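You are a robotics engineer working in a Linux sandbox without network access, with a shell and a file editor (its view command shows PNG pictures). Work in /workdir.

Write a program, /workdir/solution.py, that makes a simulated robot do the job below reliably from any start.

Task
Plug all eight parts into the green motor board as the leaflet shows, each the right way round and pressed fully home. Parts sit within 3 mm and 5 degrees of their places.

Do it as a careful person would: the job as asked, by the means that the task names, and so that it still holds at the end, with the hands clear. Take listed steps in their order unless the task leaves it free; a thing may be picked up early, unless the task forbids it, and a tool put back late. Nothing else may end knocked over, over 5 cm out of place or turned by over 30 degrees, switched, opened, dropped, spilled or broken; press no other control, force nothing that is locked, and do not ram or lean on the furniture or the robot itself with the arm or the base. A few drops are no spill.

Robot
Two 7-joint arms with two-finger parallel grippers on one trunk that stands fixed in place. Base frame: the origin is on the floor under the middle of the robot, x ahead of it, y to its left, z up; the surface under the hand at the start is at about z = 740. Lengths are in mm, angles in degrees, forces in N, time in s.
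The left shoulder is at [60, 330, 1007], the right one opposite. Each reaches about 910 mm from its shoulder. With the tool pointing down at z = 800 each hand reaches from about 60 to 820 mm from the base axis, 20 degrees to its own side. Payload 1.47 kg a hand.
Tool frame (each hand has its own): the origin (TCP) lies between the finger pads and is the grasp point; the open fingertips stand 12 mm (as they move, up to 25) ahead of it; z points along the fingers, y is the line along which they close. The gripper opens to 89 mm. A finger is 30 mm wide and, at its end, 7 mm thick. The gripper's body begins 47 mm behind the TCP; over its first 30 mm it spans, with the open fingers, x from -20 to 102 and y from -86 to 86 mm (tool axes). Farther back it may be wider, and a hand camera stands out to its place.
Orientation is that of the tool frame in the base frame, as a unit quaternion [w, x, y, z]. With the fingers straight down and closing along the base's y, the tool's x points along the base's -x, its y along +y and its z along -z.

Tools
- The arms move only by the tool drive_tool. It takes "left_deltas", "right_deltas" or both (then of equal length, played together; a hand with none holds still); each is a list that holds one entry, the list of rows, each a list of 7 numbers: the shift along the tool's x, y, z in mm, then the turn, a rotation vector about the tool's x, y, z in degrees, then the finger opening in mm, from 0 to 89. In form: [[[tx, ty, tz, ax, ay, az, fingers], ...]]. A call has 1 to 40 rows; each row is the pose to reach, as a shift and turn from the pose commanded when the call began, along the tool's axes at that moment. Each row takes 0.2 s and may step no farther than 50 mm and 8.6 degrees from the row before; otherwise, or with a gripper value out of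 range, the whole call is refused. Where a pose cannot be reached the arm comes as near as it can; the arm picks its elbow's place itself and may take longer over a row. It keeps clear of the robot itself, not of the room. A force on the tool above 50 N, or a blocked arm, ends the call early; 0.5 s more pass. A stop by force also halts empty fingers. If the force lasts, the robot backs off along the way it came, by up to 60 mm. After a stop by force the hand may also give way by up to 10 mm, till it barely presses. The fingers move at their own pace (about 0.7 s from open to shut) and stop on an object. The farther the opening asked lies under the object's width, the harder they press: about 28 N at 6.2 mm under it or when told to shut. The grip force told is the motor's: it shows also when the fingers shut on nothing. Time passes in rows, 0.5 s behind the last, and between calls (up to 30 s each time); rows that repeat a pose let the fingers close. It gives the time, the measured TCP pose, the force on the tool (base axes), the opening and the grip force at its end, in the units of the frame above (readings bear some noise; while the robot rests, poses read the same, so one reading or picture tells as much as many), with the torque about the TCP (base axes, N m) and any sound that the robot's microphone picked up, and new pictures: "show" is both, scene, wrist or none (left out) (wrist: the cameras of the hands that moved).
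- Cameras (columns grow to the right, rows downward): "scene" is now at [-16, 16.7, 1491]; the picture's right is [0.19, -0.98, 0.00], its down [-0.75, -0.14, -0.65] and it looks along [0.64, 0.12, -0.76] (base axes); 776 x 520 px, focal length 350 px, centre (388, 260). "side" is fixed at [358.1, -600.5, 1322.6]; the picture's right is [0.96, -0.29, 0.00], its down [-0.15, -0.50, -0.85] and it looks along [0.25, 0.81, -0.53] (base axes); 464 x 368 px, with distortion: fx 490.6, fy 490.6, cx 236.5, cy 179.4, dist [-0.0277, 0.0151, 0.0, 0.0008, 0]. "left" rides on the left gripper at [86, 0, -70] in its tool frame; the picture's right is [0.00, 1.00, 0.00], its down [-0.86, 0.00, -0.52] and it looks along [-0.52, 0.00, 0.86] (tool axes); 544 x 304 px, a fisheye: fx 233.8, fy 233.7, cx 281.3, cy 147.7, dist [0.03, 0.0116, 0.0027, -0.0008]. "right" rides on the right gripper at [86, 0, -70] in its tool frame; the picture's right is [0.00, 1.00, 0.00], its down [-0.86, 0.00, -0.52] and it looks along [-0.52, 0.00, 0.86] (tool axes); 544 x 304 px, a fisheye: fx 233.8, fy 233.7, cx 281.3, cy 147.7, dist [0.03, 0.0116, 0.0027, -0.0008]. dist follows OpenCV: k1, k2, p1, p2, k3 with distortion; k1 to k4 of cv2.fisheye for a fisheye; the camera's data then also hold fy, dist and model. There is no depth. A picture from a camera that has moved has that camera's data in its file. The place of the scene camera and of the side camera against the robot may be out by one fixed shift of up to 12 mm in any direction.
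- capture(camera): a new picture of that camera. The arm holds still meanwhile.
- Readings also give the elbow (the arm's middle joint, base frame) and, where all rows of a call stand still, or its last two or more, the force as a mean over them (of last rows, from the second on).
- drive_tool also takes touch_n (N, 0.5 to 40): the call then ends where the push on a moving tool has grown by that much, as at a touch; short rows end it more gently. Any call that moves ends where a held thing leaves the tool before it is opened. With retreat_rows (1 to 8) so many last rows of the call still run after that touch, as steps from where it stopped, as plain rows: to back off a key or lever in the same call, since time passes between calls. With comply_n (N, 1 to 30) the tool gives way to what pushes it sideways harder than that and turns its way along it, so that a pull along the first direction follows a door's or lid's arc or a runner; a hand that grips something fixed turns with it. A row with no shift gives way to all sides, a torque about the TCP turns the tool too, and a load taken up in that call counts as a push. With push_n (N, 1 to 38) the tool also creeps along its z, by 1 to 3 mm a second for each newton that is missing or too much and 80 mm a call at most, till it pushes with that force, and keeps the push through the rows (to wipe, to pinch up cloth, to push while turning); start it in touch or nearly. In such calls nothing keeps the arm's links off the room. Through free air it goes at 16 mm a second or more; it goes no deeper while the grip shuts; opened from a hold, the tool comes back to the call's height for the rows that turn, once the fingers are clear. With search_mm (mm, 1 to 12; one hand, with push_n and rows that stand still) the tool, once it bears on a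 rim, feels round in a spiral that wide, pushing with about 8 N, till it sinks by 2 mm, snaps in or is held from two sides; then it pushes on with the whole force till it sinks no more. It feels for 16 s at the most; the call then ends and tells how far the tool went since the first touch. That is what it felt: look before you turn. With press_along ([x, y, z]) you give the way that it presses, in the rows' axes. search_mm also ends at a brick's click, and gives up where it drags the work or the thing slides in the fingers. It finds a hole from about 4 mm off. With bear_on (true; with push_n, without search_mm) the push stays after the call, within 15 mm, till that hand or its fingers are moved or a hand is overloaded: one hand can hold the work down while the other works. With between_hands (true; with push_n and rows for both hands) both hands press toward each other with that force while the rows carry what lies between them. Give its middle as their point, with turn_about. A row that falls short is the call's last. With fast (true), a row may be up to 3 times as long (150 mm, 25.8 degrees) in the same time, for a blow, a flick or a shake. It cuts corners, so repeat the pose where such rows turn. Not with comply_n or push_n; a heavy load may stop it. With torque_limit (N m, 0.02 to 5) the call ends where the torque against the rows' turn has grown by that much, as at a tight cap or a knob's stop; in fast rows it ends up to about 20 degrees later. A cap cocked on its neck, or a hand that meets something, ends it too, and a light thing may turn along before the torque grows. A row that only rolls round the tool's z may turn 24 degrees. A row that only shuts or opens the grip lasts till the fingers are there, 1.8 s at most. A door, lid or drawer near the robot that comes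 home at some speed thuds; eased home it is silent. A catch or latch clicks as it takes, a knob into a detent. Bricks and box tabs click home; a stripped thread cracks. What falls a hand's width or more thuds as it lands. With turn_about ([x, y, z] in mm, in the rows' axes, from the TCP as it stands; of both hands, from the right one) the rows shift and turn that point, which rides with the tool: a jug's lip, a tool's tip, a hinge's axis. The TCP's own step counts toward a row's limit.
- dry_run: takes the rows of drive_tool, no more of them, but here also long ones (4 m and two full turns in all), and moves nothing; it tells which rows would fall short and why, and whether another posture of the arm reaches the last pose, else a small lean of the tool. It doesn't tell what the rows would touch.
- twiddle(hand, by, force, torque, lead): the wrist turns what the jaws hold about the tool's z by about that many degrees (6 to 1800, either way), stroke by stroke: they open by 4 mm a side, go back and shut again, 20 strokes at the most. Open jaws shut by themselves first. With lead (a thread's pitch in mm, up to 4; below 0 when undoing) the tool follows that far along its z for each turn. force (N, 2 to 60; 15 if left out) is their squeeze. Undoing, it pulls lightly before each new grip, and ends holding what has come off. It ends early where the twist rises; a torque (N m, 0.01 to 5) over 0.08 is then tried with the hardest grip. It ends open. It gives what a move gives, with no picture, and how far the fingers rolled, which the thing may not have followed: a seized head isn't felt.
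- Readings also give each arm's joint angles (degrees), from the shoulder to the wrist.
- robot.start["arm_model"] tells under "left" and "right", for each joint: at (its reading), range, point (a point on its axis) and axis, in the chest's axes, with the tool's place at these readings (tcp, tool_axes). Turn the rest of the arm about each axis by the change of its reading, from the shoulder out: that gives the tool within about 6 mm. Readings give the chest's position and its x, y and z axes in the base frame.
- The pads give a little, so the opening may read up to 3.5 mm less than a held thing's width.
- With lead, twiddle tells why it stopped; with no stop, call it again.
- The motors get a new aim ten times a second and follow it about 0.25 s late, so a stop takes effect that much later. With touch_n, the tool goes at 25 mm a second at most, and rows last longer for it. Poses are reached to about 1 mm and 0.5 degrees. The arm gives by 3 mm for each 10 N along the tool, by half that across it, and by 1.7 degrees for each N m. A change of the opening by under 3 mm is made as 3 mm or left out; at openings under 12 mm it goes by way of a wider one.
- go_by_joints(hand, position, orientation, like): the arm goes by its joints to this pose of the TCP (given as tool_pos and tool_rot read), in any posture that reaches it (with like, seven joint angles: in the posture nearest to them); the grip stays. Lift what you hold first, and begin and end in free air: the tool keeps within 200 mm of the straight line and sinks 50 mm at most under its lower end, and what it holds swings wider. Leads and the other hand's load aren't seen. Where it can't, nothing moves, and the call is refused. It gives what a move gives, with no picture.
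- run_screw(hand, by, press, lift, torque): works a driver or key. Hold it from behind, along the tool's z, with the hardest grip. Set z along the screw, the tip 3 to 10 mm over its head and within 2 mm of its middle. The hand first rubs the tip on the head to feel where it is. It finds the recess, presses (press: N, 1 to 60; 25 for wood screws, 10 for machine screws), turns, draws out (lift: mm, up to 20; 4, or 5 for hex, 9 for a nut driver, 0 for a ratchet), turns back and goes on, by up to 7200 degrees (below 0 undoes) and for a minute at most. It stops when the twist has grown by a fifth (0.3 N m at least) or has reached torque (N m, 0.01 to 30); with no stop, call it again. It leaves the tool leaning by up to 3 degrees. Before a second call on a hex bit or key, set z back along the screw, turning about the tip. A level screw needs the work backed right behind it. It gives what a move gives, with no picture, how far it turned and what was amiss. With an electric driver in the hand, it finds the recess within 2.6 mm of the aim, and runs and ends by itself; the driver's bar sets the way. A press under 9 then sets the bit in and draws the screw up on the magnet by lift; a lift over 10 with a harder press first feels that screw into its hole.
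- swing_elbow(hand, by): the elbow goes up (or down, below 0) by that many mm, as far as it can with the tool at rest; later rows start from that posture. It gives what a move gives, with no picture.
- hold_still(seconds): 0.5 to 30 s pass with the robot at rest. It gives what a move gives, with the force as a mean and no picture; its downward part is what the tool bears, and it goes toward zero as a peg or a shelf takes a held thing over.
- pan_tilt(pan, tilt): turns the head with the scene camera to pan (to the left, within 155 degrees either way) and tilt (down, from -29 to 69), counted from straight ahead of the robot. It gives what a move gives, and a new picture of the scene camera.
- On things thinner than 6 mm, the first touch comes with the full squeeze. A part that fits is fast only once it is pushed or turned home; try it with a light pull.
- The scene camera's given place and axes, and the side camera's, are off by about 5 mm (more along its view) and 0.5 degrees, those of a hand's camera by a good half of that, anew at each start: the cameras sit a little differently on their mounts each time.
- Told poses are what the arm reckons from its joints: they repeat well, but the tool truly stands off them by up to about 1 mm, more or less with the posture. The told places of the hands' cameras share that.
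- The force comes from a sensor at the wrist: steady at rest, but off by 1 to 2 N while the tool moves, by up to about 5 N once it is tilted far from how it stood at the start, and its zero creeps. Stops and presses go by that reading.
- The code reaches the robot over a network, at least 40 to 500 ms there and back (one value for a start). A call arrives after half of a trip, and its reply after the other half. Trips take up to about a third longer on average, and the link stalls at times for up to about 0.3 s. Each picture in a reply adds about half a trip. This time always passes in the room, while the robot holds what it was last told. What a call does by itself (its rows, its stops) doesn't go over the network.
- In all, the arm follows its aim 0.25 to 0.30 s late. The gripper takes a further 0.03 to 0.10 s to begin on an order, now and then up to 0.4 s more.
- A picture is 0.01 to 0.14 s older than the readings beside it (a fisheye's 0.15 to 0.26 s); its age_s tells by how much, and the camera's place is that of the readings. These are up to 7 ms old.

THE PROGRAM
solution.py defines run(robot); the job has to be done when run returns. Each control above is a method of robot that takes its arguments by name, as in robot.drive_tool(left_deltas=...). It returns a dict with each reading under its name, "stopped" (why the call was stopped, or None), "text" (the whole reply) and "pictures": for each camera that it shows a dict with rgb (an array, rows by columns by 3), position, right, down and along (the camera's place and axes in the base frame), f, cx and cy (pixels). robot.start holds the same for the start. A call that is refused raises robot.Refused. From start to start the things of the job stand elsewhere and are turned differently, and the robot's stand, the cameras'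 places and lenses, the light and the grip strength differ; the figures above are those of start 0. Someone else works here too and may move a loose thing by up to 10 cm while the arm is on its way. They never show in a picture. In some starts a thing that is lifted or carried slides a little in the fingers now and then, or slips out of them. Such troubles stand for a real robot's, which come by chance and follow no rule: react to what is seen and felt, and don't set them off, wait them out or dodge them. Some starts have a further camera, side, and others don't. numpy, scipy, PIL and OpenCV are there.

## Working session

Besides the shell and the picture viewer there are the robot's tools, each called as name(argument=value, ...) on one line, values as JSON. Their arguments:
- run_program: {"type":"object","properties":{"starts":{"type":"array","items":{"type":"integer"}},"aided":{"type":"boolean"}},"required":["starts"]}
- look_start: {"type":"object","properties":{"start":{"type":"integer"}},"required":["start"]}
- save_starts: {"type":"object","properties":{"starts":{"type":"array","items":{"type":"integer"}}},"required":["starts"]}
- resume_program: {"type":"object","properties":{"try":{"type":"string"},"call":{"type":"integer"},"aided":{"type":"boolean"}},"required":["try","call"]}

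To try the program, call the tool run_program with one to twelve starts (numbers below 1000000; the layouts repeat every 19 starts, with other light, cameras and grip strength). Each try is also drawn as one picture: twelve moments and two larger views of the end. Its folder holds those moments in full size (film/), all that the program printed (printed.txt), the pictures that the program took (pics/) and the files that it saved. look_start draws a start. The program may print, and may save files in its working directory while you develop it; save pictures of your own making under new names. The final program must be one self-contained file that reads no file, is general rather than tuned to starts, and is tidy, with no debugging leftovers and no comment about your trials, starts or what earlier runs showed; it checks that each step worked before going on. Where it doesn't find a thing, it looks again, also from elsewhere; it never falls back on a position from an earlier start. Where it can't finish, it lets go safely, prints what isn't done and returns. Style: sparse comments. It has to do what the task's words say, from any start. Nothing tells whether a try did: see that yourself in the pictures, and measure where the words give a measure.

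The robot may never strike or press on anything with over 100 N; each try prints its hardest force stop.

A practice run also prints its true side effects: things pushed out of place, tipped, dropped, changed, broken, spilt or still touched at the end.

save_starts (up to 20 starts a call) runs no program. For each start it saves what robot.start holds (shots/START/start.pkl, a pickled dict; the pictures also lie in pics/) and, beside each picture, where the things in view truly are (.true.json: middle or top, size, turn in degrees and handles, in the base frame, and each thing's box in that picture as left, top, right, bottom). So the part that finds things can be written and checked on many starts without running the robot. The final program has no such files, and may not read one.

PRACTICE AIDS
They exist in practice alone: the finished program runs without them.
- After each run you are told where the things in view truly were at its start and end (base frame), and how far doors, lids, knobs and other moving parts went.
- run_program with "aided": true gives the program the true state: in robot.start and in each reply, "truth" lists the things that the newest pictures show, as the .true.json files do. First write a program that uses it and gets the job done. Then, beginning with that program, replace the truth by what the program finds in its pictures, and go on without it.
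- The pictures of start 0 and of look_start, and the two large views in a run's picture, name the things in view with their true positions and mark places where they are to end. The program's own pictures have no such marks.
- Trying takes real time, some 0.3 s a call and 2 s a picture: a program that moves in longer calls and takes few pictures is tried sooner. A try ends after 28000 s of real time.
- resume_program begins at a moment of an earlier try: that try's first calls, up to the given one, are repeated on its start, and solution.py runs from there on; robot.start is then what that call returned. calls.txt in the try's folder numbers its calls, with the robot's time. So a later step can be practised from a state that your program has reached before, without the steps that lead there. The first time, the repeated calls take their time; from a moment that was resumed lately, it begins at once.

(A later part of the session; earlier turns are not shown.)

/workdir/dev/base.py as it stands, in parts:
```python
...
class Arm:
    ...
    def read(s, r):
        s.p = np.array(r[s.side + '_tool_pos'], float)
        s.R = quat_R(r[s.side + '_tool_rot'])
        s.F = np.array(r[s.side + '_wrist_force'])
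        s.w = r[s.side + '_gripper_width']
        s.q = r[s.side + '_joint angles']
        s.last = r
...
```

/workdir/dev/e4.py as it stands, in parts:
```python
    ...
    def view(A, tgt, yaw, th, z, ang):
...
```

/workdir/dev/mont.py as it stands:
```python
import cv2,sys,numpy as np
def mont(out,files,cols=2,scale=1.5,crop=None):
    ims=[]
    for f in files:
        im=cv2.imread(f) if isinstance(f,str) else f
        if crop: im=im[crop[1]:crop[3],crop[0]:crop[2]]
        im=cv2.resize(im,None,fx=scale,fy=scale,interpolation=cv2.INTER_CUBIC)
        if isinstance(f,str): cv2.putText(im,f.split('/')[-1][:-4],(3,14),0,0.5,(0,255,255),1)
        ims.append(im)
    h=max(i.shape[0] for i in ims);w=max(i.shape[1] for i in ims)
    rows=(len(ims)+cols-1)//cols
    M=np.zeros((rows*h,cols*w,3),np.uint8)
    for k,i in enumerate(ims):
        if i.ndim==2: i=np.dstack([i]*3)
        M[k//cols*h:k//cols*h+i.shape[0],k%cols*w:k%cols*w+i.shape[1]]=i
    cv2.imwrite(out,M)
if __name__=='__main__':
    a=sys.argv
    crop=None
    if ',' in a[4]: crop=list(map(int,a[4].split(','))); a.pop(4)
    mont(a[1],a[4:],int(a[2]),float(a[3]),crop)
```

```bash
cd /workdir; mkdir -p src; cat > src/00_head.py <<'EOF'
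"""Plugs the eight parts into the motor board in the leaflet's order.

Lengths are in mm and angles in degrees; poses are 4 x 4 matrices.
"""
import itertools

import cv2
import numpy as np
from scipy.spatial import ConvexHull
from scipy.spatial.transform import Rotation

X, Y, Z = np.eye(3)


class Trouble(Exception):
    """A step didn't work."""


# ---------------------------------------------------------------- geometry

def pose(p=(0, 0, 0), R=None):
    T = np.eye(4)
    T[:3, 3] = p
    if R is not None:
        T[:3, :3] = R
    return T


def shift(x=0., y=0., z=0.):
    return pose((x, y, z))


def turn(axis, degrees):
    return pose(R=cv2.Rodrigues(np.radians(degrees) * np.asarray(axis, float))[0])


def step(d):
    """The pose for a shift d[:3] and a rotation vector d[3:]."""
    return pose(d[:3], cv2.Rodrigues(np.radians(d[3:6]))[0])


def unstep(T):
    return np.r_[T[:3, 3], Rotation.from_matrix(T[:3, :3]).as_rotvec(degrees=True)]


def inv(T):
    return pose(-T[:3, 3] @ T[:3, :3], T[:3, :3].T)


def apply(T, points):
    return np.asarray(points, float) @ T[:3, :3].T + T[:3, 3]


def norm(v):
    return np.linalg.norm(v, axis=-1)


def unit(v):
    return v / (norm(v)[..., None] + 1e-12)


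def wrap(a):
    return (a + 180) % 360 - 180


def heading(v):
    return np.degrees(np.arctan2(v[1], v[0]))


def angle(a, b):
    return np.degrees(np.arccos(np.clip(unit(a) @ unit(b), -1, 1)))


def gap(A, B):
    """Distance and angle between two poses."""
    d = unstep(inv(A) @ B)
    return norm(d[:3]), norm(d[3:])


def blend(A, B, t):
    return A @ step(t * unstep(inv(A) @ B))


def raised(T, dz):
    return shift(z=dz) @ T


def aim(p, azimuth, lean=0.):
    """A tool pose with its camera side toward azimuth, and raised by lean."""
    return pose(p) @ turn(Z, azimuth) @ turn(Y, -lean) @ turn(X, 180)

EOF
cat > src/10_solid.py <<'EOF'

# ---------------------------------------------------------------- solids

class Prism:
    """An upright convex block. Thin ones are drawn, but hide nothing."""

    def __init__(self, outline, z0, z1, colour, thin=False):
        self.outline, self.z0, self.z1 = np.array(outline, float), z0, z1
        self.colour, self.thin = colour, thin
        along = unit(np.roll(self.outline, -1, 0) - self.outline)
        sides = np.c_[along[:, 1], -along[:, 0], np.zeros(len(along))]
        self.normals = np.r_[sides, [Z, -Z]]
        self.offsets = np.r_[(sides[:, :2] * self.outline).sum(1), z1, -z0]
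        self.corners = np.array([[x, y, z] for z in (z0, z1) for x, y in self.outline])
        self.lo, self.hi = self.corners.min(0), self.corners.max(0)

    def holds(self, points, margin):
        return (points @ self.normals.T - self.offsets).max(1) < margin

    def hides(self, points, eye, margin):
        ray = eye - points
        rate = ray @ self.normals.T
        room = self.offsets + margin - points @ self.normals.T
        t = room / np.where(np.abs(rate) < 1e-9, 1e-9, rate)
        enter = np.where(rate < -1e-9, t, 0).max(1)
        leave = np.where(rate >= -1e-9, t, 1).min(1)
        return np.maximum(enter, 0) < np.minimum(leave, 1)

    def edges(self):
        """Ends, the two faces' normals, and each face's width across the edge."""
        n, high = len(self.outline), self.z1 - self.z0
        for i in range(n):
            a, b, side = self.outline[i], self.outline[(i + 1) % n], self.normals[i]
            across = np.ptp(self.outline @ side[:2])
            yield np.r_[a, self.z1], np.r_[b, self.z1], side, Z, high, across
            yield np.r_[a, self.z0], np.r_[b, self.z0], side, -Z, high, across
            yield (np.r_[a, self.z0], np.r_[a, self.z1], side, self.normals[(i - 1) % n],
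                   norm(b - a), norm(a - self.outline[i - 1]))

    def skin(self, pitch):
        """Points on the faces, with the normal scaled by the area each stands for."""
        def cells(length):
            n = max(1, round(length / pitch))
            return (np.arange(n) + .5) / n

        size = self.hi - self.lo
        for i, a in enumerate(self.outline):
            b = self.outline[(i + 1) % len(self.outline)]
            us, vs = cells(norm(b - a)), cells(size[2])
            area = norm(b - a) * size[2] / len(us) / len(vs)
            for u, v in itertools.product(us, vs):
                yield np.r_[a + u * (b - a), self.z0 + v * size[2], self.normals[i] * area]
        us, vs = cells(size[0]), cells(size[1])
        area = size[0] * size[1] / len(us) / len(vs)
        for u, v, top in itertools.product(us, vs, (0, 1)):
            p = self.lo + size * (u, v, top)
            if self.holds(p[None], 1e-6)[0]:
                yield np.r_[p, Z * area * (2 * top - 1)]


def box(x, y, w, d, z0, z1, colour=None, thin=False):
    return Prism([(x + i * w / 2, y + j * d / 2) for i, j in ((-1, -1), (1, -1), (1, 1), (-1, 1))],
                 z0, z1, colour, thin)


def drum(x, y, r, z0, z1, colour=None, thin=False):
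    a = np.arange(20) * np.pi / 10
    return Prism(np.c_[x + r * np.cos(a), y + r * np.sin(a)], z0, z1, colour, thin)


def hidden(prisms, points, eye, margin):
    out = np.zeros(len(points), bool)
    for p in prisms:
        if not p.thin:
            out |= p.hides(points, eye, margin)
    return out


class Shape:
    """Prisms, sampled along their edges and over their faces."""

    def __init__(self, prisms, pitch=1.):
        self.prisms = prisms
        rows = []
        for k, p in enumerate(prisms):
            for a, b, n1, n2, w1, w2 in p.edges():
                length = norm(b - a)
                inset = .8 if len(p.outline) == 4 or a[2] != b[2] else .3
                if length > 2 * inset + .3:
                    n = max(1, round((length - 2 * inset) / pitch))
                    for t in inset + (np.arange(n) + .5) / n * (length - 2 * inset):
                        rows.append(np.r_[a + unit(b - a) * t, unit(b - a), n1, n2, w1, w2, k])
        rows = np.array(rows)
        self.at, self.along, self.n1, self.n2 = (rows[:, i:i + 3] for i in (0, 3, 6, 9))
        self.w1, self.w2, self.owner = rows[:, 12], rows[:, 13], rows[:, 14].astype(int)

    def outline(self, eye):
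        """Edge samples seen from eye, and how wide (in radians) the narrower face beside them looks."""
        ray = eye - self.at
        c1, c2 = (unit(ray) * self.n1).sum(1), (unit(ray) * self.n2).sum(1)
        rim = c1 * c2 < 0
        crease = (c1 > 0) & (c2 > 0) & ((self.n1 * self.n2).sum(1) < .5)
        width = np.where(rim, np.inf, np.minimum(c1 * self.w1, c2 * self.w2) / norm(ray))
        i = np.flatnonzero(rim | crease)
        i = i[~hidden(self.prisms, self.at[i], eye, -.05)]
        return i, width[i]

EOF
cat > src/20_view.py <<'EOF'

# ---------------------------------------------------------------- pictures

CAMERA = pose((86, 0, -70), [[0, -.8562, -.5166], [1, 0, 0], [0, -.5166, .8562]])


class Camera:
    """A hand camera's correction: mount shift and turn, focal scale (%), centre shift."""
    SPREAD = np.array([4, 4, 4, .4, .4, .4, .5, 1.5, 1.5])

    def __init__(self, error=np.zeros(9)):
        self.error = error
        self.mount = CAMERA @ step(error[:6])


class View:
    """A hand camera's picture, with the tool's pose and opening when it was taken."""

    def __init__(self, picture, tool, opening, camera):
        self.data, self.tool, self.opening, self.camera = picture, tool, opening, camera
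        self.rgb = np.ascontiguousarray(picture['rgb'])
        self.soft = cv2.GaussianBlur(self.rgb.astype(np.float32), (0, 0), .6)

    @property
    def eye(self):
        return self.tool @ self.camera.mount

    def lens(self, error=None):
        e, d = self.camera.error if error is None else error, self.data
        return np.array([d['f'], d['fy']]) * (1 + e[6] / 100), np.array([d['cx'], d['cy']]) + e[7:9]

    def bend(self, t):
        k, s = self.data['dist'], t * t
        return t * (1 + s * (k[0] + s * (k[1] + s * (k[2] + s * k[3]))))

    def project(self, p, error=None):
        """Pixels of points given in the camera's frame."""
        f, centre = self.lens(error)
        r = np.hypot(p[..., 0], p[..., 1]) + 1e-9
        return centre + f * p[..., :2] * (self.bend(np.arctan2(r, p[..., 2])) / r)[..., None]

    def pixels(self, points):
        return self.project(apply(inv(self.eye), points))

    def rays(self, pixels):
        f, centre = self.lens()
        m = (np.asarray(pixels, float) - centre) / f
        t = r = norm(m)
        for _ in range(6):
            t = t - (self.bend(t) - r) / 1.1
        d = np.concatenate([unit(m) * np.sin(t)[..., None], np.cos(t)[..., None]], -1)
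        return d @ self.eye[:3, :3].T

    def on_level(self, pixels, z):
        d, o = self.rays(pixels), self.eye[:3, 3]
        return o + d * ((z - o[2]) / np.minimum(d[..., 2], -1e-3))[..., None]

    def shows(self, uv, border=5):
        h, w = self.rgb.shape[:2]
        return ((uv[..., 1] > border) & (uv[..., 1] < h - 1 - border) & (uv[..., 0] < w - 1 - border)
                & (norm(uv - self.lens()[1]) < 262 - border))


def sample(image, uv, how=cv2.INTER_LINEAR):
    uv = uv.astype(np.float32)
    return cv2.remap(image, uv[..., 0], uv[..., 1], how, borderMode=cv2.BORDER_REPLICATE)


def find_marks(view, T, at, along, span, lines=False):
    """Searches across modelled edges (or bright lines) of a thing at T in the camera's frame.

    Gives the points found, their pixels, the normals there and their contrast.
    """
    uv = view.project(apply(T, at))
    tangent = unit(view.project(apply(T, at + .2 * along)) - uv)
    normal = np.c_[-tangent[:, 1], tangent[:, 0]]
    if not len(at):
        return at, uv, normal, np.zeros(0)
    reach = 7 if lines else 2
    s = np.arange(-round(span * 3) - reach - 1, round(span * 3) + reach + 2) / 3
    grid = uv[:, None] + normal[:, None] * s[:, None]
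    profile = sum(sample(view.soft, grid + tangent[:, None] * k, cv2.INTER_CUBIC) for k in (-1, 0, 1)) / 3
    before, here, after = profile[:, :-2 * reach], profile[:, reach:-reach], profile[:, 2 * reach:]
    if lines:
        response = (here - (before + after) / 2)[..., ::2].mean(2)
        strength = np.minimum(here - before, here - after)[..., ::2].mean(2)
        strength = np.where(strength > .55 * response, strength, 0)
    else:
        response = strength = norm(after - before)
    s = s[reach + 1:-reach - 1]
    left, mid, right = response[:, :-2], response[:, 1:-1], response[:, 2:]
    peaks = np.where((mid >= left) & (mid > right), strength[:, 1:-1], 0)
    j = (np.maximum(peaks, 0) ** .5 * np.exp(-(s / span) ** 2)).argmax(1)
    i = np.arange(len(j))
    offset = s[j] + np.clip((left - right)[i, j] / np.minimum((left - 2 * mid + right)[i, j], -1e-6), -1, 1) / 6
    return at, uv + normal * offset[:, None], normal, peaks[i, j] * view.shows(uv)


def settle(x, spread, misses, scale, start=None, noise=.3):
    """One robust Gauss-Newton step; x is held toward start by spread. Gives x and its covariance."""
    r = misses(x)
    J = np.stack([(misses(x + 1e-3 * e) - r) * 1e3 for e in np.eye(len(x))], 1)
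    prior, pull = np.diag(np.asarray(spread, float) ** -2), x - (0 if start is None else start)
    d = np.zeros(len(x))
    for _ in range(6):
        w = 1 / (1 + ((r + J @ d) / scale) ** 2) ** 2 / noise ** 2
        H = J.T @ (J * w[:, None]) + prior
        d = -np.linalg.solve(H, J.T @ (w * r) + prior @ pull)
    return x + d, np.linalg.inv(H)


def miss(view, T, marks, error=None):
    at, uv, normal = marks[:3]
    return ((view.project(apply(T, at), error) - uv) * normal).sum(1)


def strong(marks, least):
    return tuple(m[marks[3] > least] for m in marks)

EOF
cat > dev/lib.py <<'EOF'
import glob,pickle,sys,os
sys.path.insert(0,'/workdir/dev')
for _f in sorted(glob.glob('/workdir/src/*.py')):
    exec(compile(open(_f).read(),_f,'exec'))
from mont import mont
np.set_printoptions(precision=2,suppress=True,linewidth=170)
def crop(view,c,half=(60,48),k=4,gamma=.7):
    c=np.round(c).astype(int)
    im=cv2.copyMakeBorder(view.rgb[...,::-1],200,200,200,200,0)[c[1]+200-half[1]:c[1]+200+half[1],c[0]+200-half[0]:c[0]+200+half[0]]
    im=cv2.resize((255*(im/255.)**gamma).astype(np.uint8),None,fx=k,fy=k,interpolation=cv2.INTER_CUBIC)
    def dots(uv,col):
        for u in (uv-c+half+.5)*k-.5: cv2.circle(im,(int(u[0]*16),int(u[1]*16)),16,col,-1,cv2.LINE_AA,4)
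    return im,dots
EOF
cat > dev/fit_parts.py <<'EOF'
exec(open('/workdir/dev/lib.py').read())
log,T=pickle.load(open('runs/005_start17/log.pkl','rb'))
cam=Camera()
V=[]
for l in log:
    if l['side']=='right':
        p=l['pic'];V.append(View(p,pose(p['position'],np.stack([p['right'],p['down'],p['along']],1))@inv(CAMERA),89,cam))
def shapes(s):
    g=lambda k:s[k]
    return dict(
     cpu=[box(0,0,g('cw'),g('cd'),g('cz0'),g('cz1')),box(g('ux'),0,g('uw'),g('ud'),g('cz1'),g('uz')),box(g('sx'),0,g('sw'),g('sd'),g('cz1'),g('sz'))],
     driver=[box(0,0,g('dw'),g('dd'),g('cz0'),g('cz1')),box(0,g('hy'),g('hw'),g('hd'),g('cz1'),g('hz')),drum(0,g('yy'),g('yr'),g('cz1'),g('yz'))],
     relay=[box(0,0,g('rw'),g('rd'),g('rz0'),g('rz'))],
     plug=[box(0,0,g('pw'),g('pd'),g('pz0'),g('pz'))],
     fuse=[box(0,0,g('fw'),g('fd'),g('fz1'),g('fz')),box(0,0,g('bw'),g('bd'),7,g('fz1'))],
     holder=[box(0,0,g('ow'),g('od'),0,g('oz'))],
     knob=[drum(0,0,g('kr'),0,g('kz1')),drum(0,0,g('kc'),g('kz')-.2,g('kz'))])
S=dict(cw=48,cd=24,cz0=7,cz1=8.6,ux=-19,uw=12,ud=12,uz=20.6,sx=5,sw=20,sd=16,sz=11.6,dw=20,dd=30,hy=-4,hw=14,hd=14,hz=22.6,yy=9.5,yr=4,yz=18,rw=22,rd=18,rz0=7,rz=30,pw=15,pd=22,pz0=7,pz=21,fw=5.6,fd=19,fz1=18,fz=20,bw=4,bd=18,ow=8,od=23,oz=6,kr=9,kz1=15.5,kc=6.6,kz=17)
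names=list(S);s0=np.array([S[k] for k in names],float)
objs=[('cpu',547,-37.5),('driver',653,-25),('driver',653,-80),('driver',653,-135),('relay',600,-25),('fuse',600,-80),('holder',600,-80),('plug',600,-135),('knob',542,-107)]
ns,no=len(s0),len(objs)
def un(x): return x[:9],x[9:9+ns],x[9+ns:9+ns+2*no].reshape(-1,2),x[9+ns+2*no:].reshape(-1,6)
x=np.zeros(9+ns+2*no+6*len(V))
if os.path.exists('dev/fp.npy') and len(sys.argv)>1: x[:9]=np.load('dev/fp.npy')[:9]
def opose(k,d): return shift(objs[k][1]+d[k,0],objs[k][2]+d[k,1],752)@turn(Z,-90)
# coarse: relay-top centre and yellow caps by colour
obs=[]
for v in V:
    im=v.soft;m=((im[...,0]>150)&(im[...,2]<0.4*im[...,0])&(im[...,1]>.72*im[...,0])).astype(np.uint8)
    n,l,st,c=cv2.connectedComponentsWithStats(m)
    for y in(-25,-80,-135):
        P=np.array([662.5,y,769.5]);u=v.pixels(P)
        for i in range(1,n):
            if st[i,4]>50 and norm(c[i]-u)<18: obs.append((v,P,c[i]))
e=np.zeros(9)
for sc in (10,5,3,2):
    e,_=settle(e,Camera.SPREAD,lambda e:np.concatenate([v.project(apply(inv(v.tool@Camera(e).mount),P),e)-c for v,P,c in obs]),sc,noise=2)
print(e,len(obs));x[:9]=e
for it,span in enumerate((6,5,4,3,2,2,1.5,1.5)):
    e,s,d,dv=un(x);sh={k:Shape(p) for k,p in shapes(dict(zip(names,s0+s))).items()}
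    # linear model of the sample points in the shape parameters
    base=shapes(dict(zip(names,s0+s)));dP={}
    for k in sh:
        D=np.zeros((ns,)+sh[k].at.shape)
        for j in range(ns):
            q=shapes(dict(zip(names,s0+s+np.eye(ns)[j])))[k]
            for o,(a,b) in enumerate(zip(base[k],q)):
                m=sh[k].owner==o;u=(sh[k].at[m]-a.lo)/(a.hi-a.lo);D[j,m]=b.lo+u*(b.hi-b.lo)-sh[k].at[m]
        dP[k]=D
    M=[]
    for vi,v in enumerate(V):
        v.camera=Camera(e)
        for k,(n,_,_) in enumerate(objs):
            Tc=inv(v.eye@step(dv[vi]))@opose(k,d);eye=inv(Tc)[:3,3]
            if norm(eye)>150 or not v.shows(v.project(Tc[:3,3]),15): continue
            i,w=sh[n].outline(eye);i=i[w*234>3.5]
            for k2,(n2,_,_) in enumerate(objs):
                if k2!=k:
                    Q=inv(opose(k2,d))@opose(k,d);i=i[~hidden(sh[n2].prisms,apply(Q,sh[n].at[i]),apply(Q,eye),.5 if 'holder' not in (n,n2) else -.05)]
            m=find_marks(v,Tc,sh[n].at[i],sh[n].along[i],span);i=i[m[3]>10];m=strong(m,10)
            if len(i): M.append((vi,k,i,m,dP[n][:,i]))
    sref=s.copy()
    def misses(x):
        e,s,d,dv=un(x);mt=Camera(e).mount;E=[inv(v.tool@mt@step(q)) for v,q in zip(V,dv)];O=[opose(k,d) for k in range(no)]
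        return np.concatenate([miss(V[vi],E[vi]@O[k],(m[0]+np.tensordot(s-sref,D,1),m[1],m[2]),e) for vi,k,i,m,D in M])
    sp=np.r_[Camera.SPREAD,np.full(ns,.02 if it<2 else .4),np.full(2*no,.3),np.tile([.5,.5,.5,.15,.15,.15],len(V))]
    x,C=settle(x,sp,misses,span*.6,noise=1.5)
    r=misses(x);print(it,un(x)[0],np.median(np.abs(r)),len(r),flush=True)
e,s,d,dv=un(x);print({k:round(float(a),2) for k,a in zip(names,s0+s)});print(d);print(dv.std(0))
np.save('dev/fp.npy',x)
ims=[]
for vi in range(len(V)-30,len(V)):
    v=V[vi];l=log[vi-len(V)];im,dots=crop(v,v.pixels(l['tag'][0]),k=3)
    for vj,k,i,m,D in M:
        if vj==vi: dots(v.project(apply(inv(v.eye@step(dv[vi]))@opose(k,d),m[0])),(255,255,0))
    ims.append(im)
mont('v/a.png',ims,5,1)
EOF
export OMP_NUM_THREADS=1 OPENBLAS_NUM_THREADS=1; time python3 dev/fit_parts.py
```

```text
[-1.28  0.6  -1.84 -0.04  0.08 -0.47 -0.03 -0.24 -0.17] 40
0 [-0.94 -0.13 -2.37 -0.48 -0.55 -0.4  -0.34 -2.4   0.8 ] 0.738054190423655 11190
1 [-0.96 -0.01 -2.33 -0.48 -0.69 -0.47 -0.4  -3.07  1.31] 0.6747079491946197 11180
2 [-0.7  -0.69 -1.46 -0.37 -0.16 -0.42 -0.37 -0.38 -0.47] 0.3331971880346608 11140
3 [-0.65 -0.93 -1.49 -0.4  -0.12 -0.41 -0.25 -0.11 -0.58] 0.27949606891061385 11353
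4 [-0.65 -0.89 -1.59 -0.44 -0.16 -0.43 -0.18 -0.3  -0.36] 0.23941531447328307 11109
5 [-0.64 -0.93 -1.47 -0.36 -0.14 -0.44 -0.27 -0.2  -0.78] 0.23859757889819005 11035
6 [-0.65 -0.83 -1.62 -0.39 -0.14 -0.44 -0.19 -0.2  -0.53] 0.22479582266429088 10836
7 [-0.67 -0.85 -1.54 -0.35 -0.13 -0.44 -0.21 -0.2  -0.66] 0.22465856471335563 10842
{'cw': 47.7, 'cd': 23.87, 'cz0': 8.76, 'cz1': 9.76, 'ux': -18.49, 'uw': 12.77, 'ud': 11.9, 'uz': 20.3, 'sx': 6.08, 'sw': 20.13, 'sd': 15.09, 'sz': 12.38, 'dw': 19.95, 'dd': 29.95, 'hy': -4.02, 'hw': 12.91, 'hd': 13.83, 'hz': 22.18, 'yy': 9.97, 'yr': 4.0, 'yz': 17.0, 'rw': 21.57, 'rd': 17.55, 'rz0': 7.66, 'rz': 29.2, 'pw': 14.78, 'pd': 21.77, 'pz0': 6.13, 'pz': 20.43, 'fw': 5.6, 'fd': 18.73, 'fz1': 19.12, 'fz': 20.57, 'bw': 4.79, 'bd': 18.39, 'ow': 8.53, 'od': 22.46, 'oz': 6.16, 'kr': 9.31, 'kz1': 15.77, 'kc': 6.58, 'kz': 16.76}
[[-0.29 -0.41]
 [-0.09 -0.1 ]
 [-0.07 -0.09]
 [-0.02 -0.13]
 [-0.18  0.  ]
 [-0.13 -0.1 ]
 [-0.14 -0.05]
 [-0.14 -0.19]
 [-0.29 -0.12]]
[0.21 0.23 0.3  0.04 0.03 0.05]
real	0m26.281s
user	0m25.564s
sys	0m0.583s
```

View /workdir/v/a.png

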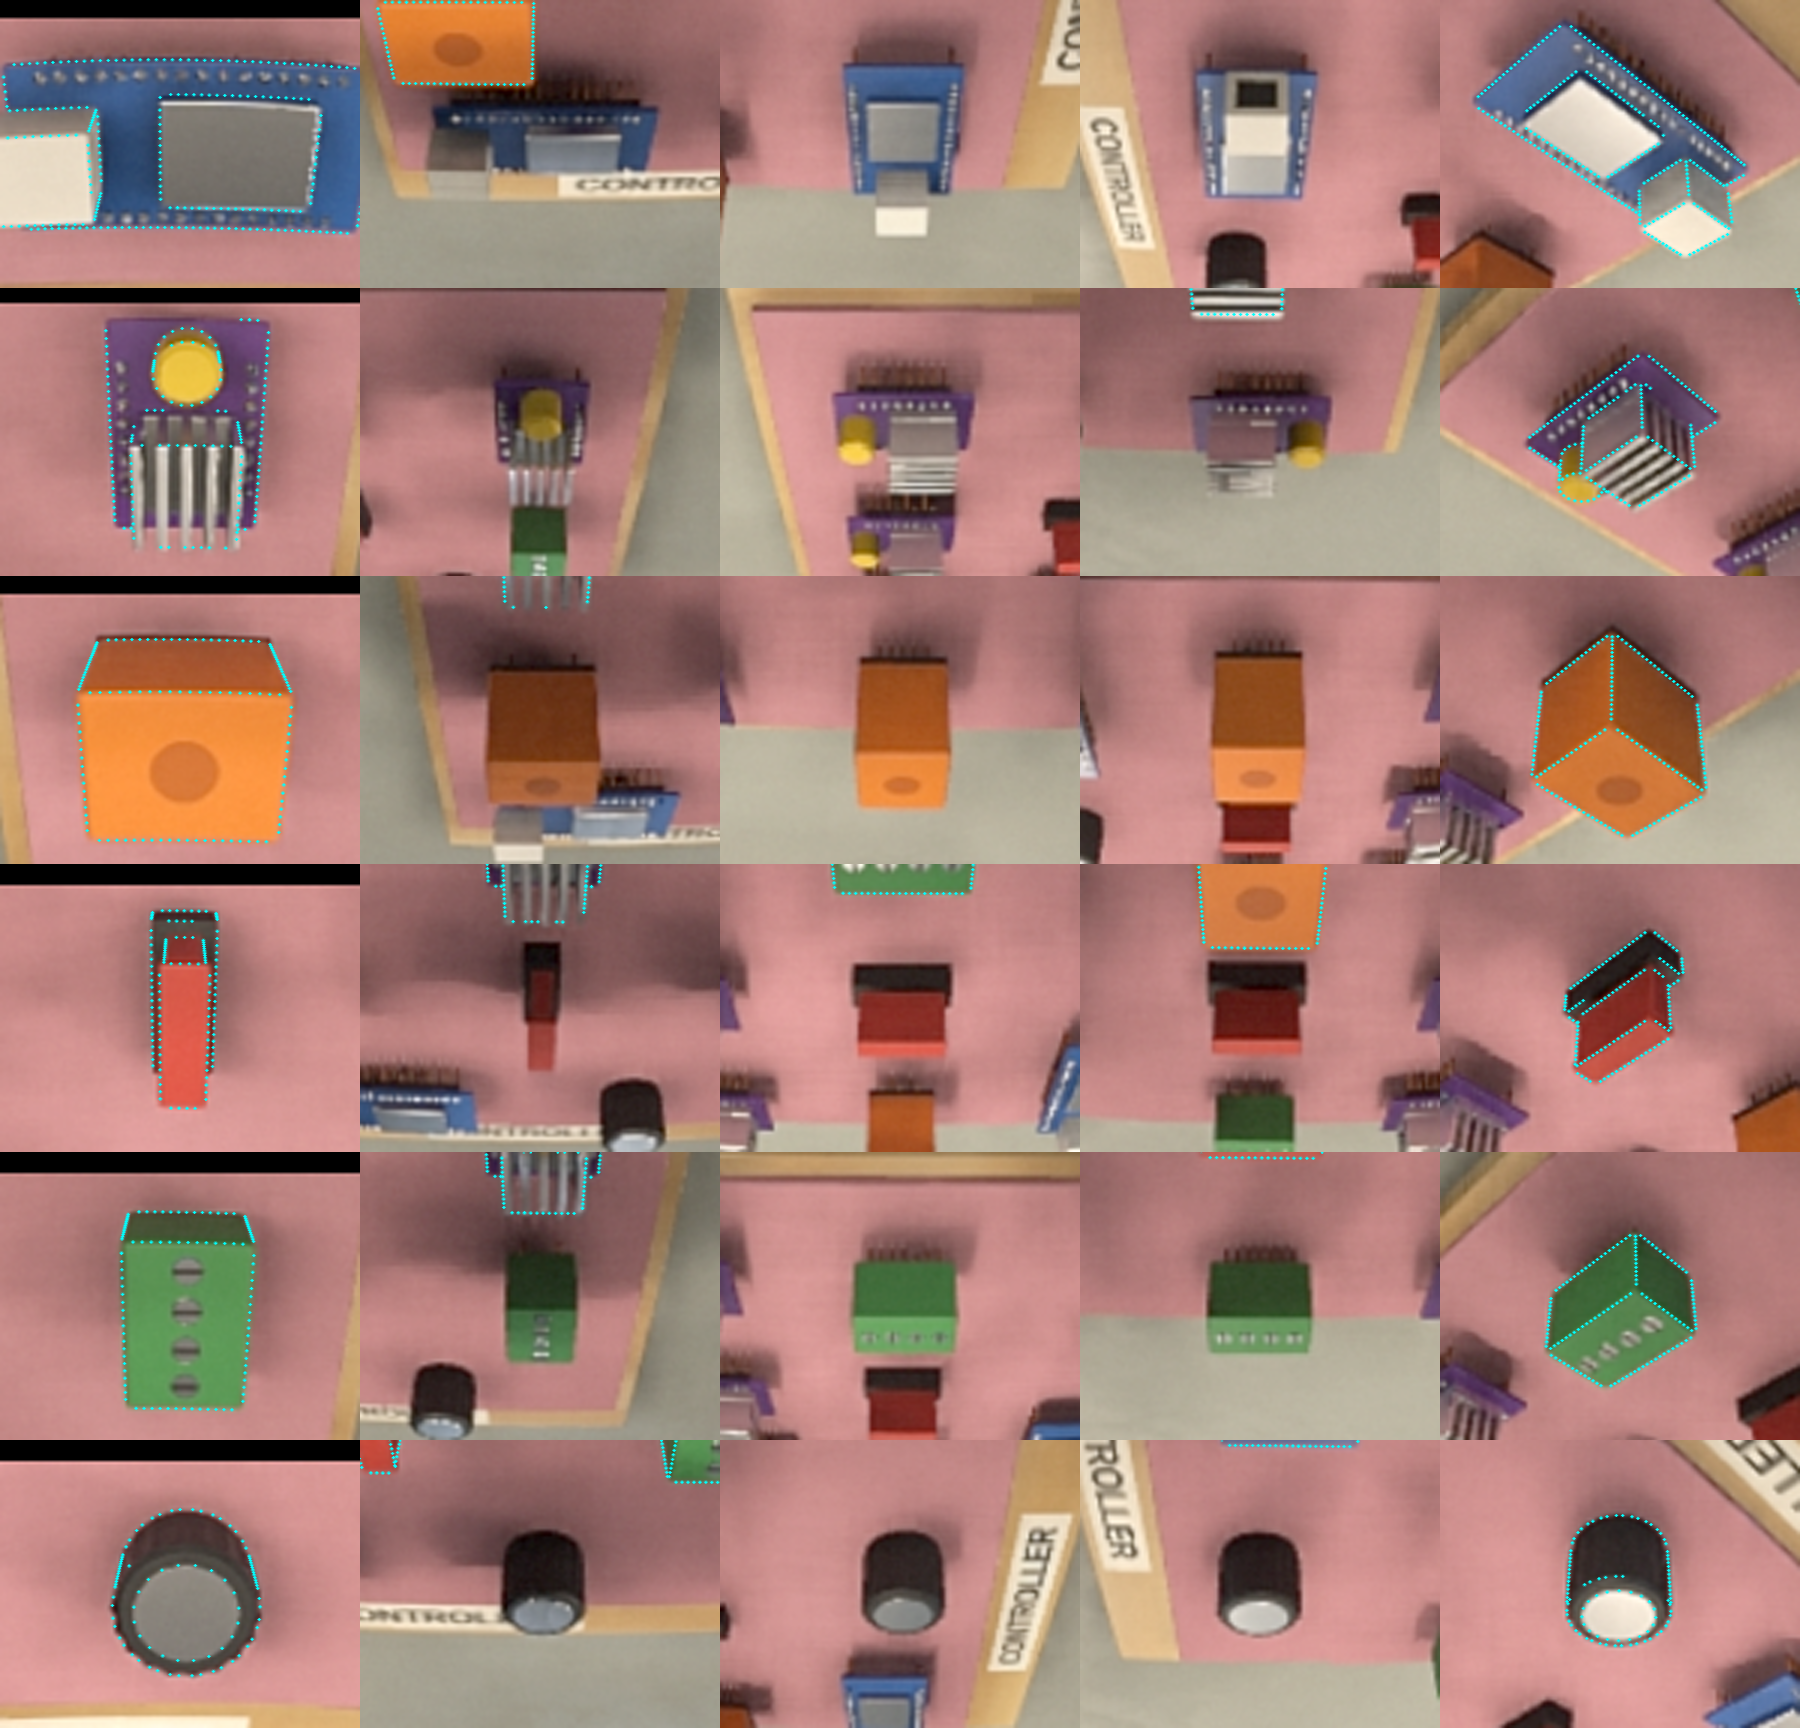

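```bash
cd /workdir; cat > dev/shapefit.py <<'EOF'
def shape_D(fn,s,names):
    base=fn(dict(zip(names,s)));sh=Shape(base);D=np.zeros((len(s),)+sh.at.shape)
    for j in range(len(s)):
        q=fn(dict(zip(names,s+np.eye(len(s))[j])))
        for o,(a,b) in enumerate(zip(base,q)):
            m=sh.owner==o;u=(sh.at[m]-a.lo)/(a.hi-a.lo);D[j,m]=b.lo+u*(b.hi-b.lo)-sh.at[m]
    return sh,D
def told(p): return pose(p['position'],np.stack([p['right'],p['down'],p['along']],1))@inv(CAMERA)
EOF
cat > dev/fit_board.py <<'EOF'
exec(open('/workdir/dev/lib.py').read());exec(open('/workdir/dev/shapefit.py').read())
log,T=pickle.load(open('runs/005_start17/log.pkl','rb'))
he,bp,K,rect,dv=pickle.load(open('dev/b17.pkl','rb'))
e=np.r_[he,K[0]*100,K[1],K[2]];print(e)
V=[View(l['pic'],told(l['pic']),89,Camera(e)) for l in log if l['side']=='left']
B=shift(*bp[:3])@turn(Z,bp[3])
def fn(s):
    g=s.get;h=g('h');w=g('w');o=[]
    for x in(-58,-16,26): o+=[box(x+k*g('ms'),25+g('my'),w,g('ml'),0,h) for k in(-1,1)]
    o+=[box(66+k*g('ps'),25,w,g('pl'),0,h) for k in(-1,1)]
    o+=[box(-46+g('cx'),-24+k*g('cs'),g('cl'),w,0,h) for k in(-1,1)]
    o+=[box(42+k*g('rs'),-24,w,g('rl'),0,h) for k in(-1,1)]
    o+=[box(73,-24,g('fw'),g('fl'),0,g('fh'))]
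    o+=[box(6,-24,g('bw'),g('bd'),0,g('bh')),drum(6,-24,g('sr'),g('bh'),g('sh'))]
    o+=[box(0,0,g('W'),g('D'),-1.6,0),box(0,0,190,130,-18,g('base'))]
    return o
S=dict(h=8,w=4,ms=8,my=0,ml=22,ps=3.8,pl=19,cx=-2,cs=10.2,cl=42,rs=7,rl=14,fw=4,fl=17,fh=8,bw=12,bd=12,bh=7,sr=3,sh=19,W=170,D=110,base=-13)
names=list(S);s0=np.array([S[k] for k in names],float);s=np.zeros(len(s0))
for span in(4,3,3,2,2,1.5):
    sh,D=shape_D(fn,s0+s,names);M=[]
    for v,q in zip(V,dv):
        Tc=inv(v.eye@step(q))@B;i,w=sh.outline(inv(Tc)[:3,3]);i=i[w*234>3]
        m=find_marks(v,Tc,sh.at[i],sh.along[i],span);i=i[m[3]>6];M.append((v,Tc,strong(m,6),D[:,i]))
    sr=s.copy()
    f=lambda s:np.concatenate([miss(v,Tc,(m[0]+np.tensordot(s-sr,D,1),m[1],m[2])) for v,Tc,m,D in M])
    s,_=settle(s,np.ones(len(s)),f,span*.5)
print({k:round(float(a),2) for k,a in zip(names,s0+s)})
ims=[]
for k in (7,8,13,12):
    v,Tc,m,D=M[k];im,dots=crop(v,np.array([272,90]),(220,90),2);dots(v.project(apply(Tc,m[0][::2])),(255,0,255));ims.append(im)
mont('v/a.png',ims,2,1)
# fingers
log=pickle.load(open('runs/006_start17/log.pkl','rb'))[:9]
def tipz(w): return -17+np.sqrt(55**2-((w-17)/2)**2)-12.2
print([ (l['w'],round(tipz(l['w']),1)) for l in log])
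def ff(w):
    def fn(s):
        g=s.get;t=tipz(w)+g('t');o=[]
        for k in(-1,1):
            o+=[box(g('x'),k*(w/2+g('i')+g('pt')/2),g('pw'),g('pt'),t-g('pl'),t+g('pe')),box(g('x'),k*(w/2+g('i')+g('pt')+g('ft')/2),g('fw'),g('ft'),t-g('fl'),t),box(g('x'),k*(w/2+g('i')+g('pt')+g('ft')+g('rt')/2),g('rw'),g('rt'),t-g('fl'),t-g('re'))]
        return o
    return fn
S=dict(t=0,x=0,i=0,pt=2,pw=30,pl=38,pe=0,ft=4,fw=31,fl=40,rt=4,rw=17,re=5)
names=list(S);s0=np.array([S[k] for k in names],float);s=np.zeros(len(s0))
for span in(5,4,3,3,2,2,1.5):
    M=[]
    for l in log:
        v=View(l['pic'],np.eye(4),l['w'],Camera(e));sh,D=shape_D(ff(l['w']),s0+s,names)
        Tc=inv(v.eye);i,w=sh.outline(v.eye[:3,3]);i=i[(w>9)&(sh.at[i,2]>tipz(l['w'])-30)]
        m=find_marks(v,Tc,sh.at[i],sh.along[i],span);i=i[m[3]>30];M.append((v,Tc,strong(m,30),D[:,i]))
    sr=s.copy()
    f=lambda s:np.concatenate([miss(v,Tc,(m[0]+np.tensordot(s-sr,D,1),m[1],m[2])) for v,Tc,m,D in M])
    s,_=settle(s,np.full(len(s),2),f,span*.5)
print({k:round(float(a),2) for k,a in zip(names,s0+s)},np.median(np.abs(f(s))))
ims=[]
for k in (0,2,5,8):
    v,Tc,m,D=M[k];im,dots=crop(v,np.array([281,215]),(125,55),4,.5);dots(v.project(apply(Tc,m[0])),(255,0,255));ims.append(im)
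mont('v/b.png',ims,2,1)
EOF
export OMP_NUM_THREADS=1 OPENBLAS_NUM_THREADS=1; time python3 dev/fit_board.py
```

```text
[ 2.37  0.89 -4.86 -0.15  0.01 -0.02  0.05 -1.08 -0.6 ]
{'h': 8.21, 'w': 4.04, 'ms': 8.19, 'my': -0.02, 'ml': 22.11, 'ps': 3.95, 'pl': 19.66, 'cx': -0.03, 'cs': 10.18, 'cl': 42.4, 'rs': 6.99, 'rl': 14.52, 'fw': 4.1, 'fl': 17.08, 'fh': 8.15, 'bw': 11.75, 'bd': 12.14, 'bh': 8.04, 'sr': 2.99, 'sh': 18.47, 'W': 169.91, 'D': 109.89, 'base': -11.88}
[(88.7, np.float64(12.5)), (70.0, np.float64(19.0)), (50.0, np.float64(23.3)), (34.9, np.float64(25.1)), (24.8, np.float64(25.7)), (20.1, np.float64(25.8)), (12.1, np.float64(25.7)), (6.0, np.float64(25.5)), (0.0, np.float64(25.1))]
{'t': -2.72, 'x': 0.51, 'i': 0.54, 'pt': -0.6, 'pw': 29.81, 'pl': 38.0, 'pe': 1.5, 'ft': 7.18, 'fw': 29.62, 'fl': 39.98, 'rt': -7.08, 'rw': 30.07, 're': 5.0} 0.31561385249203133
real	0m7.070s
user	0m6.895s
sys	0m0.160s
```

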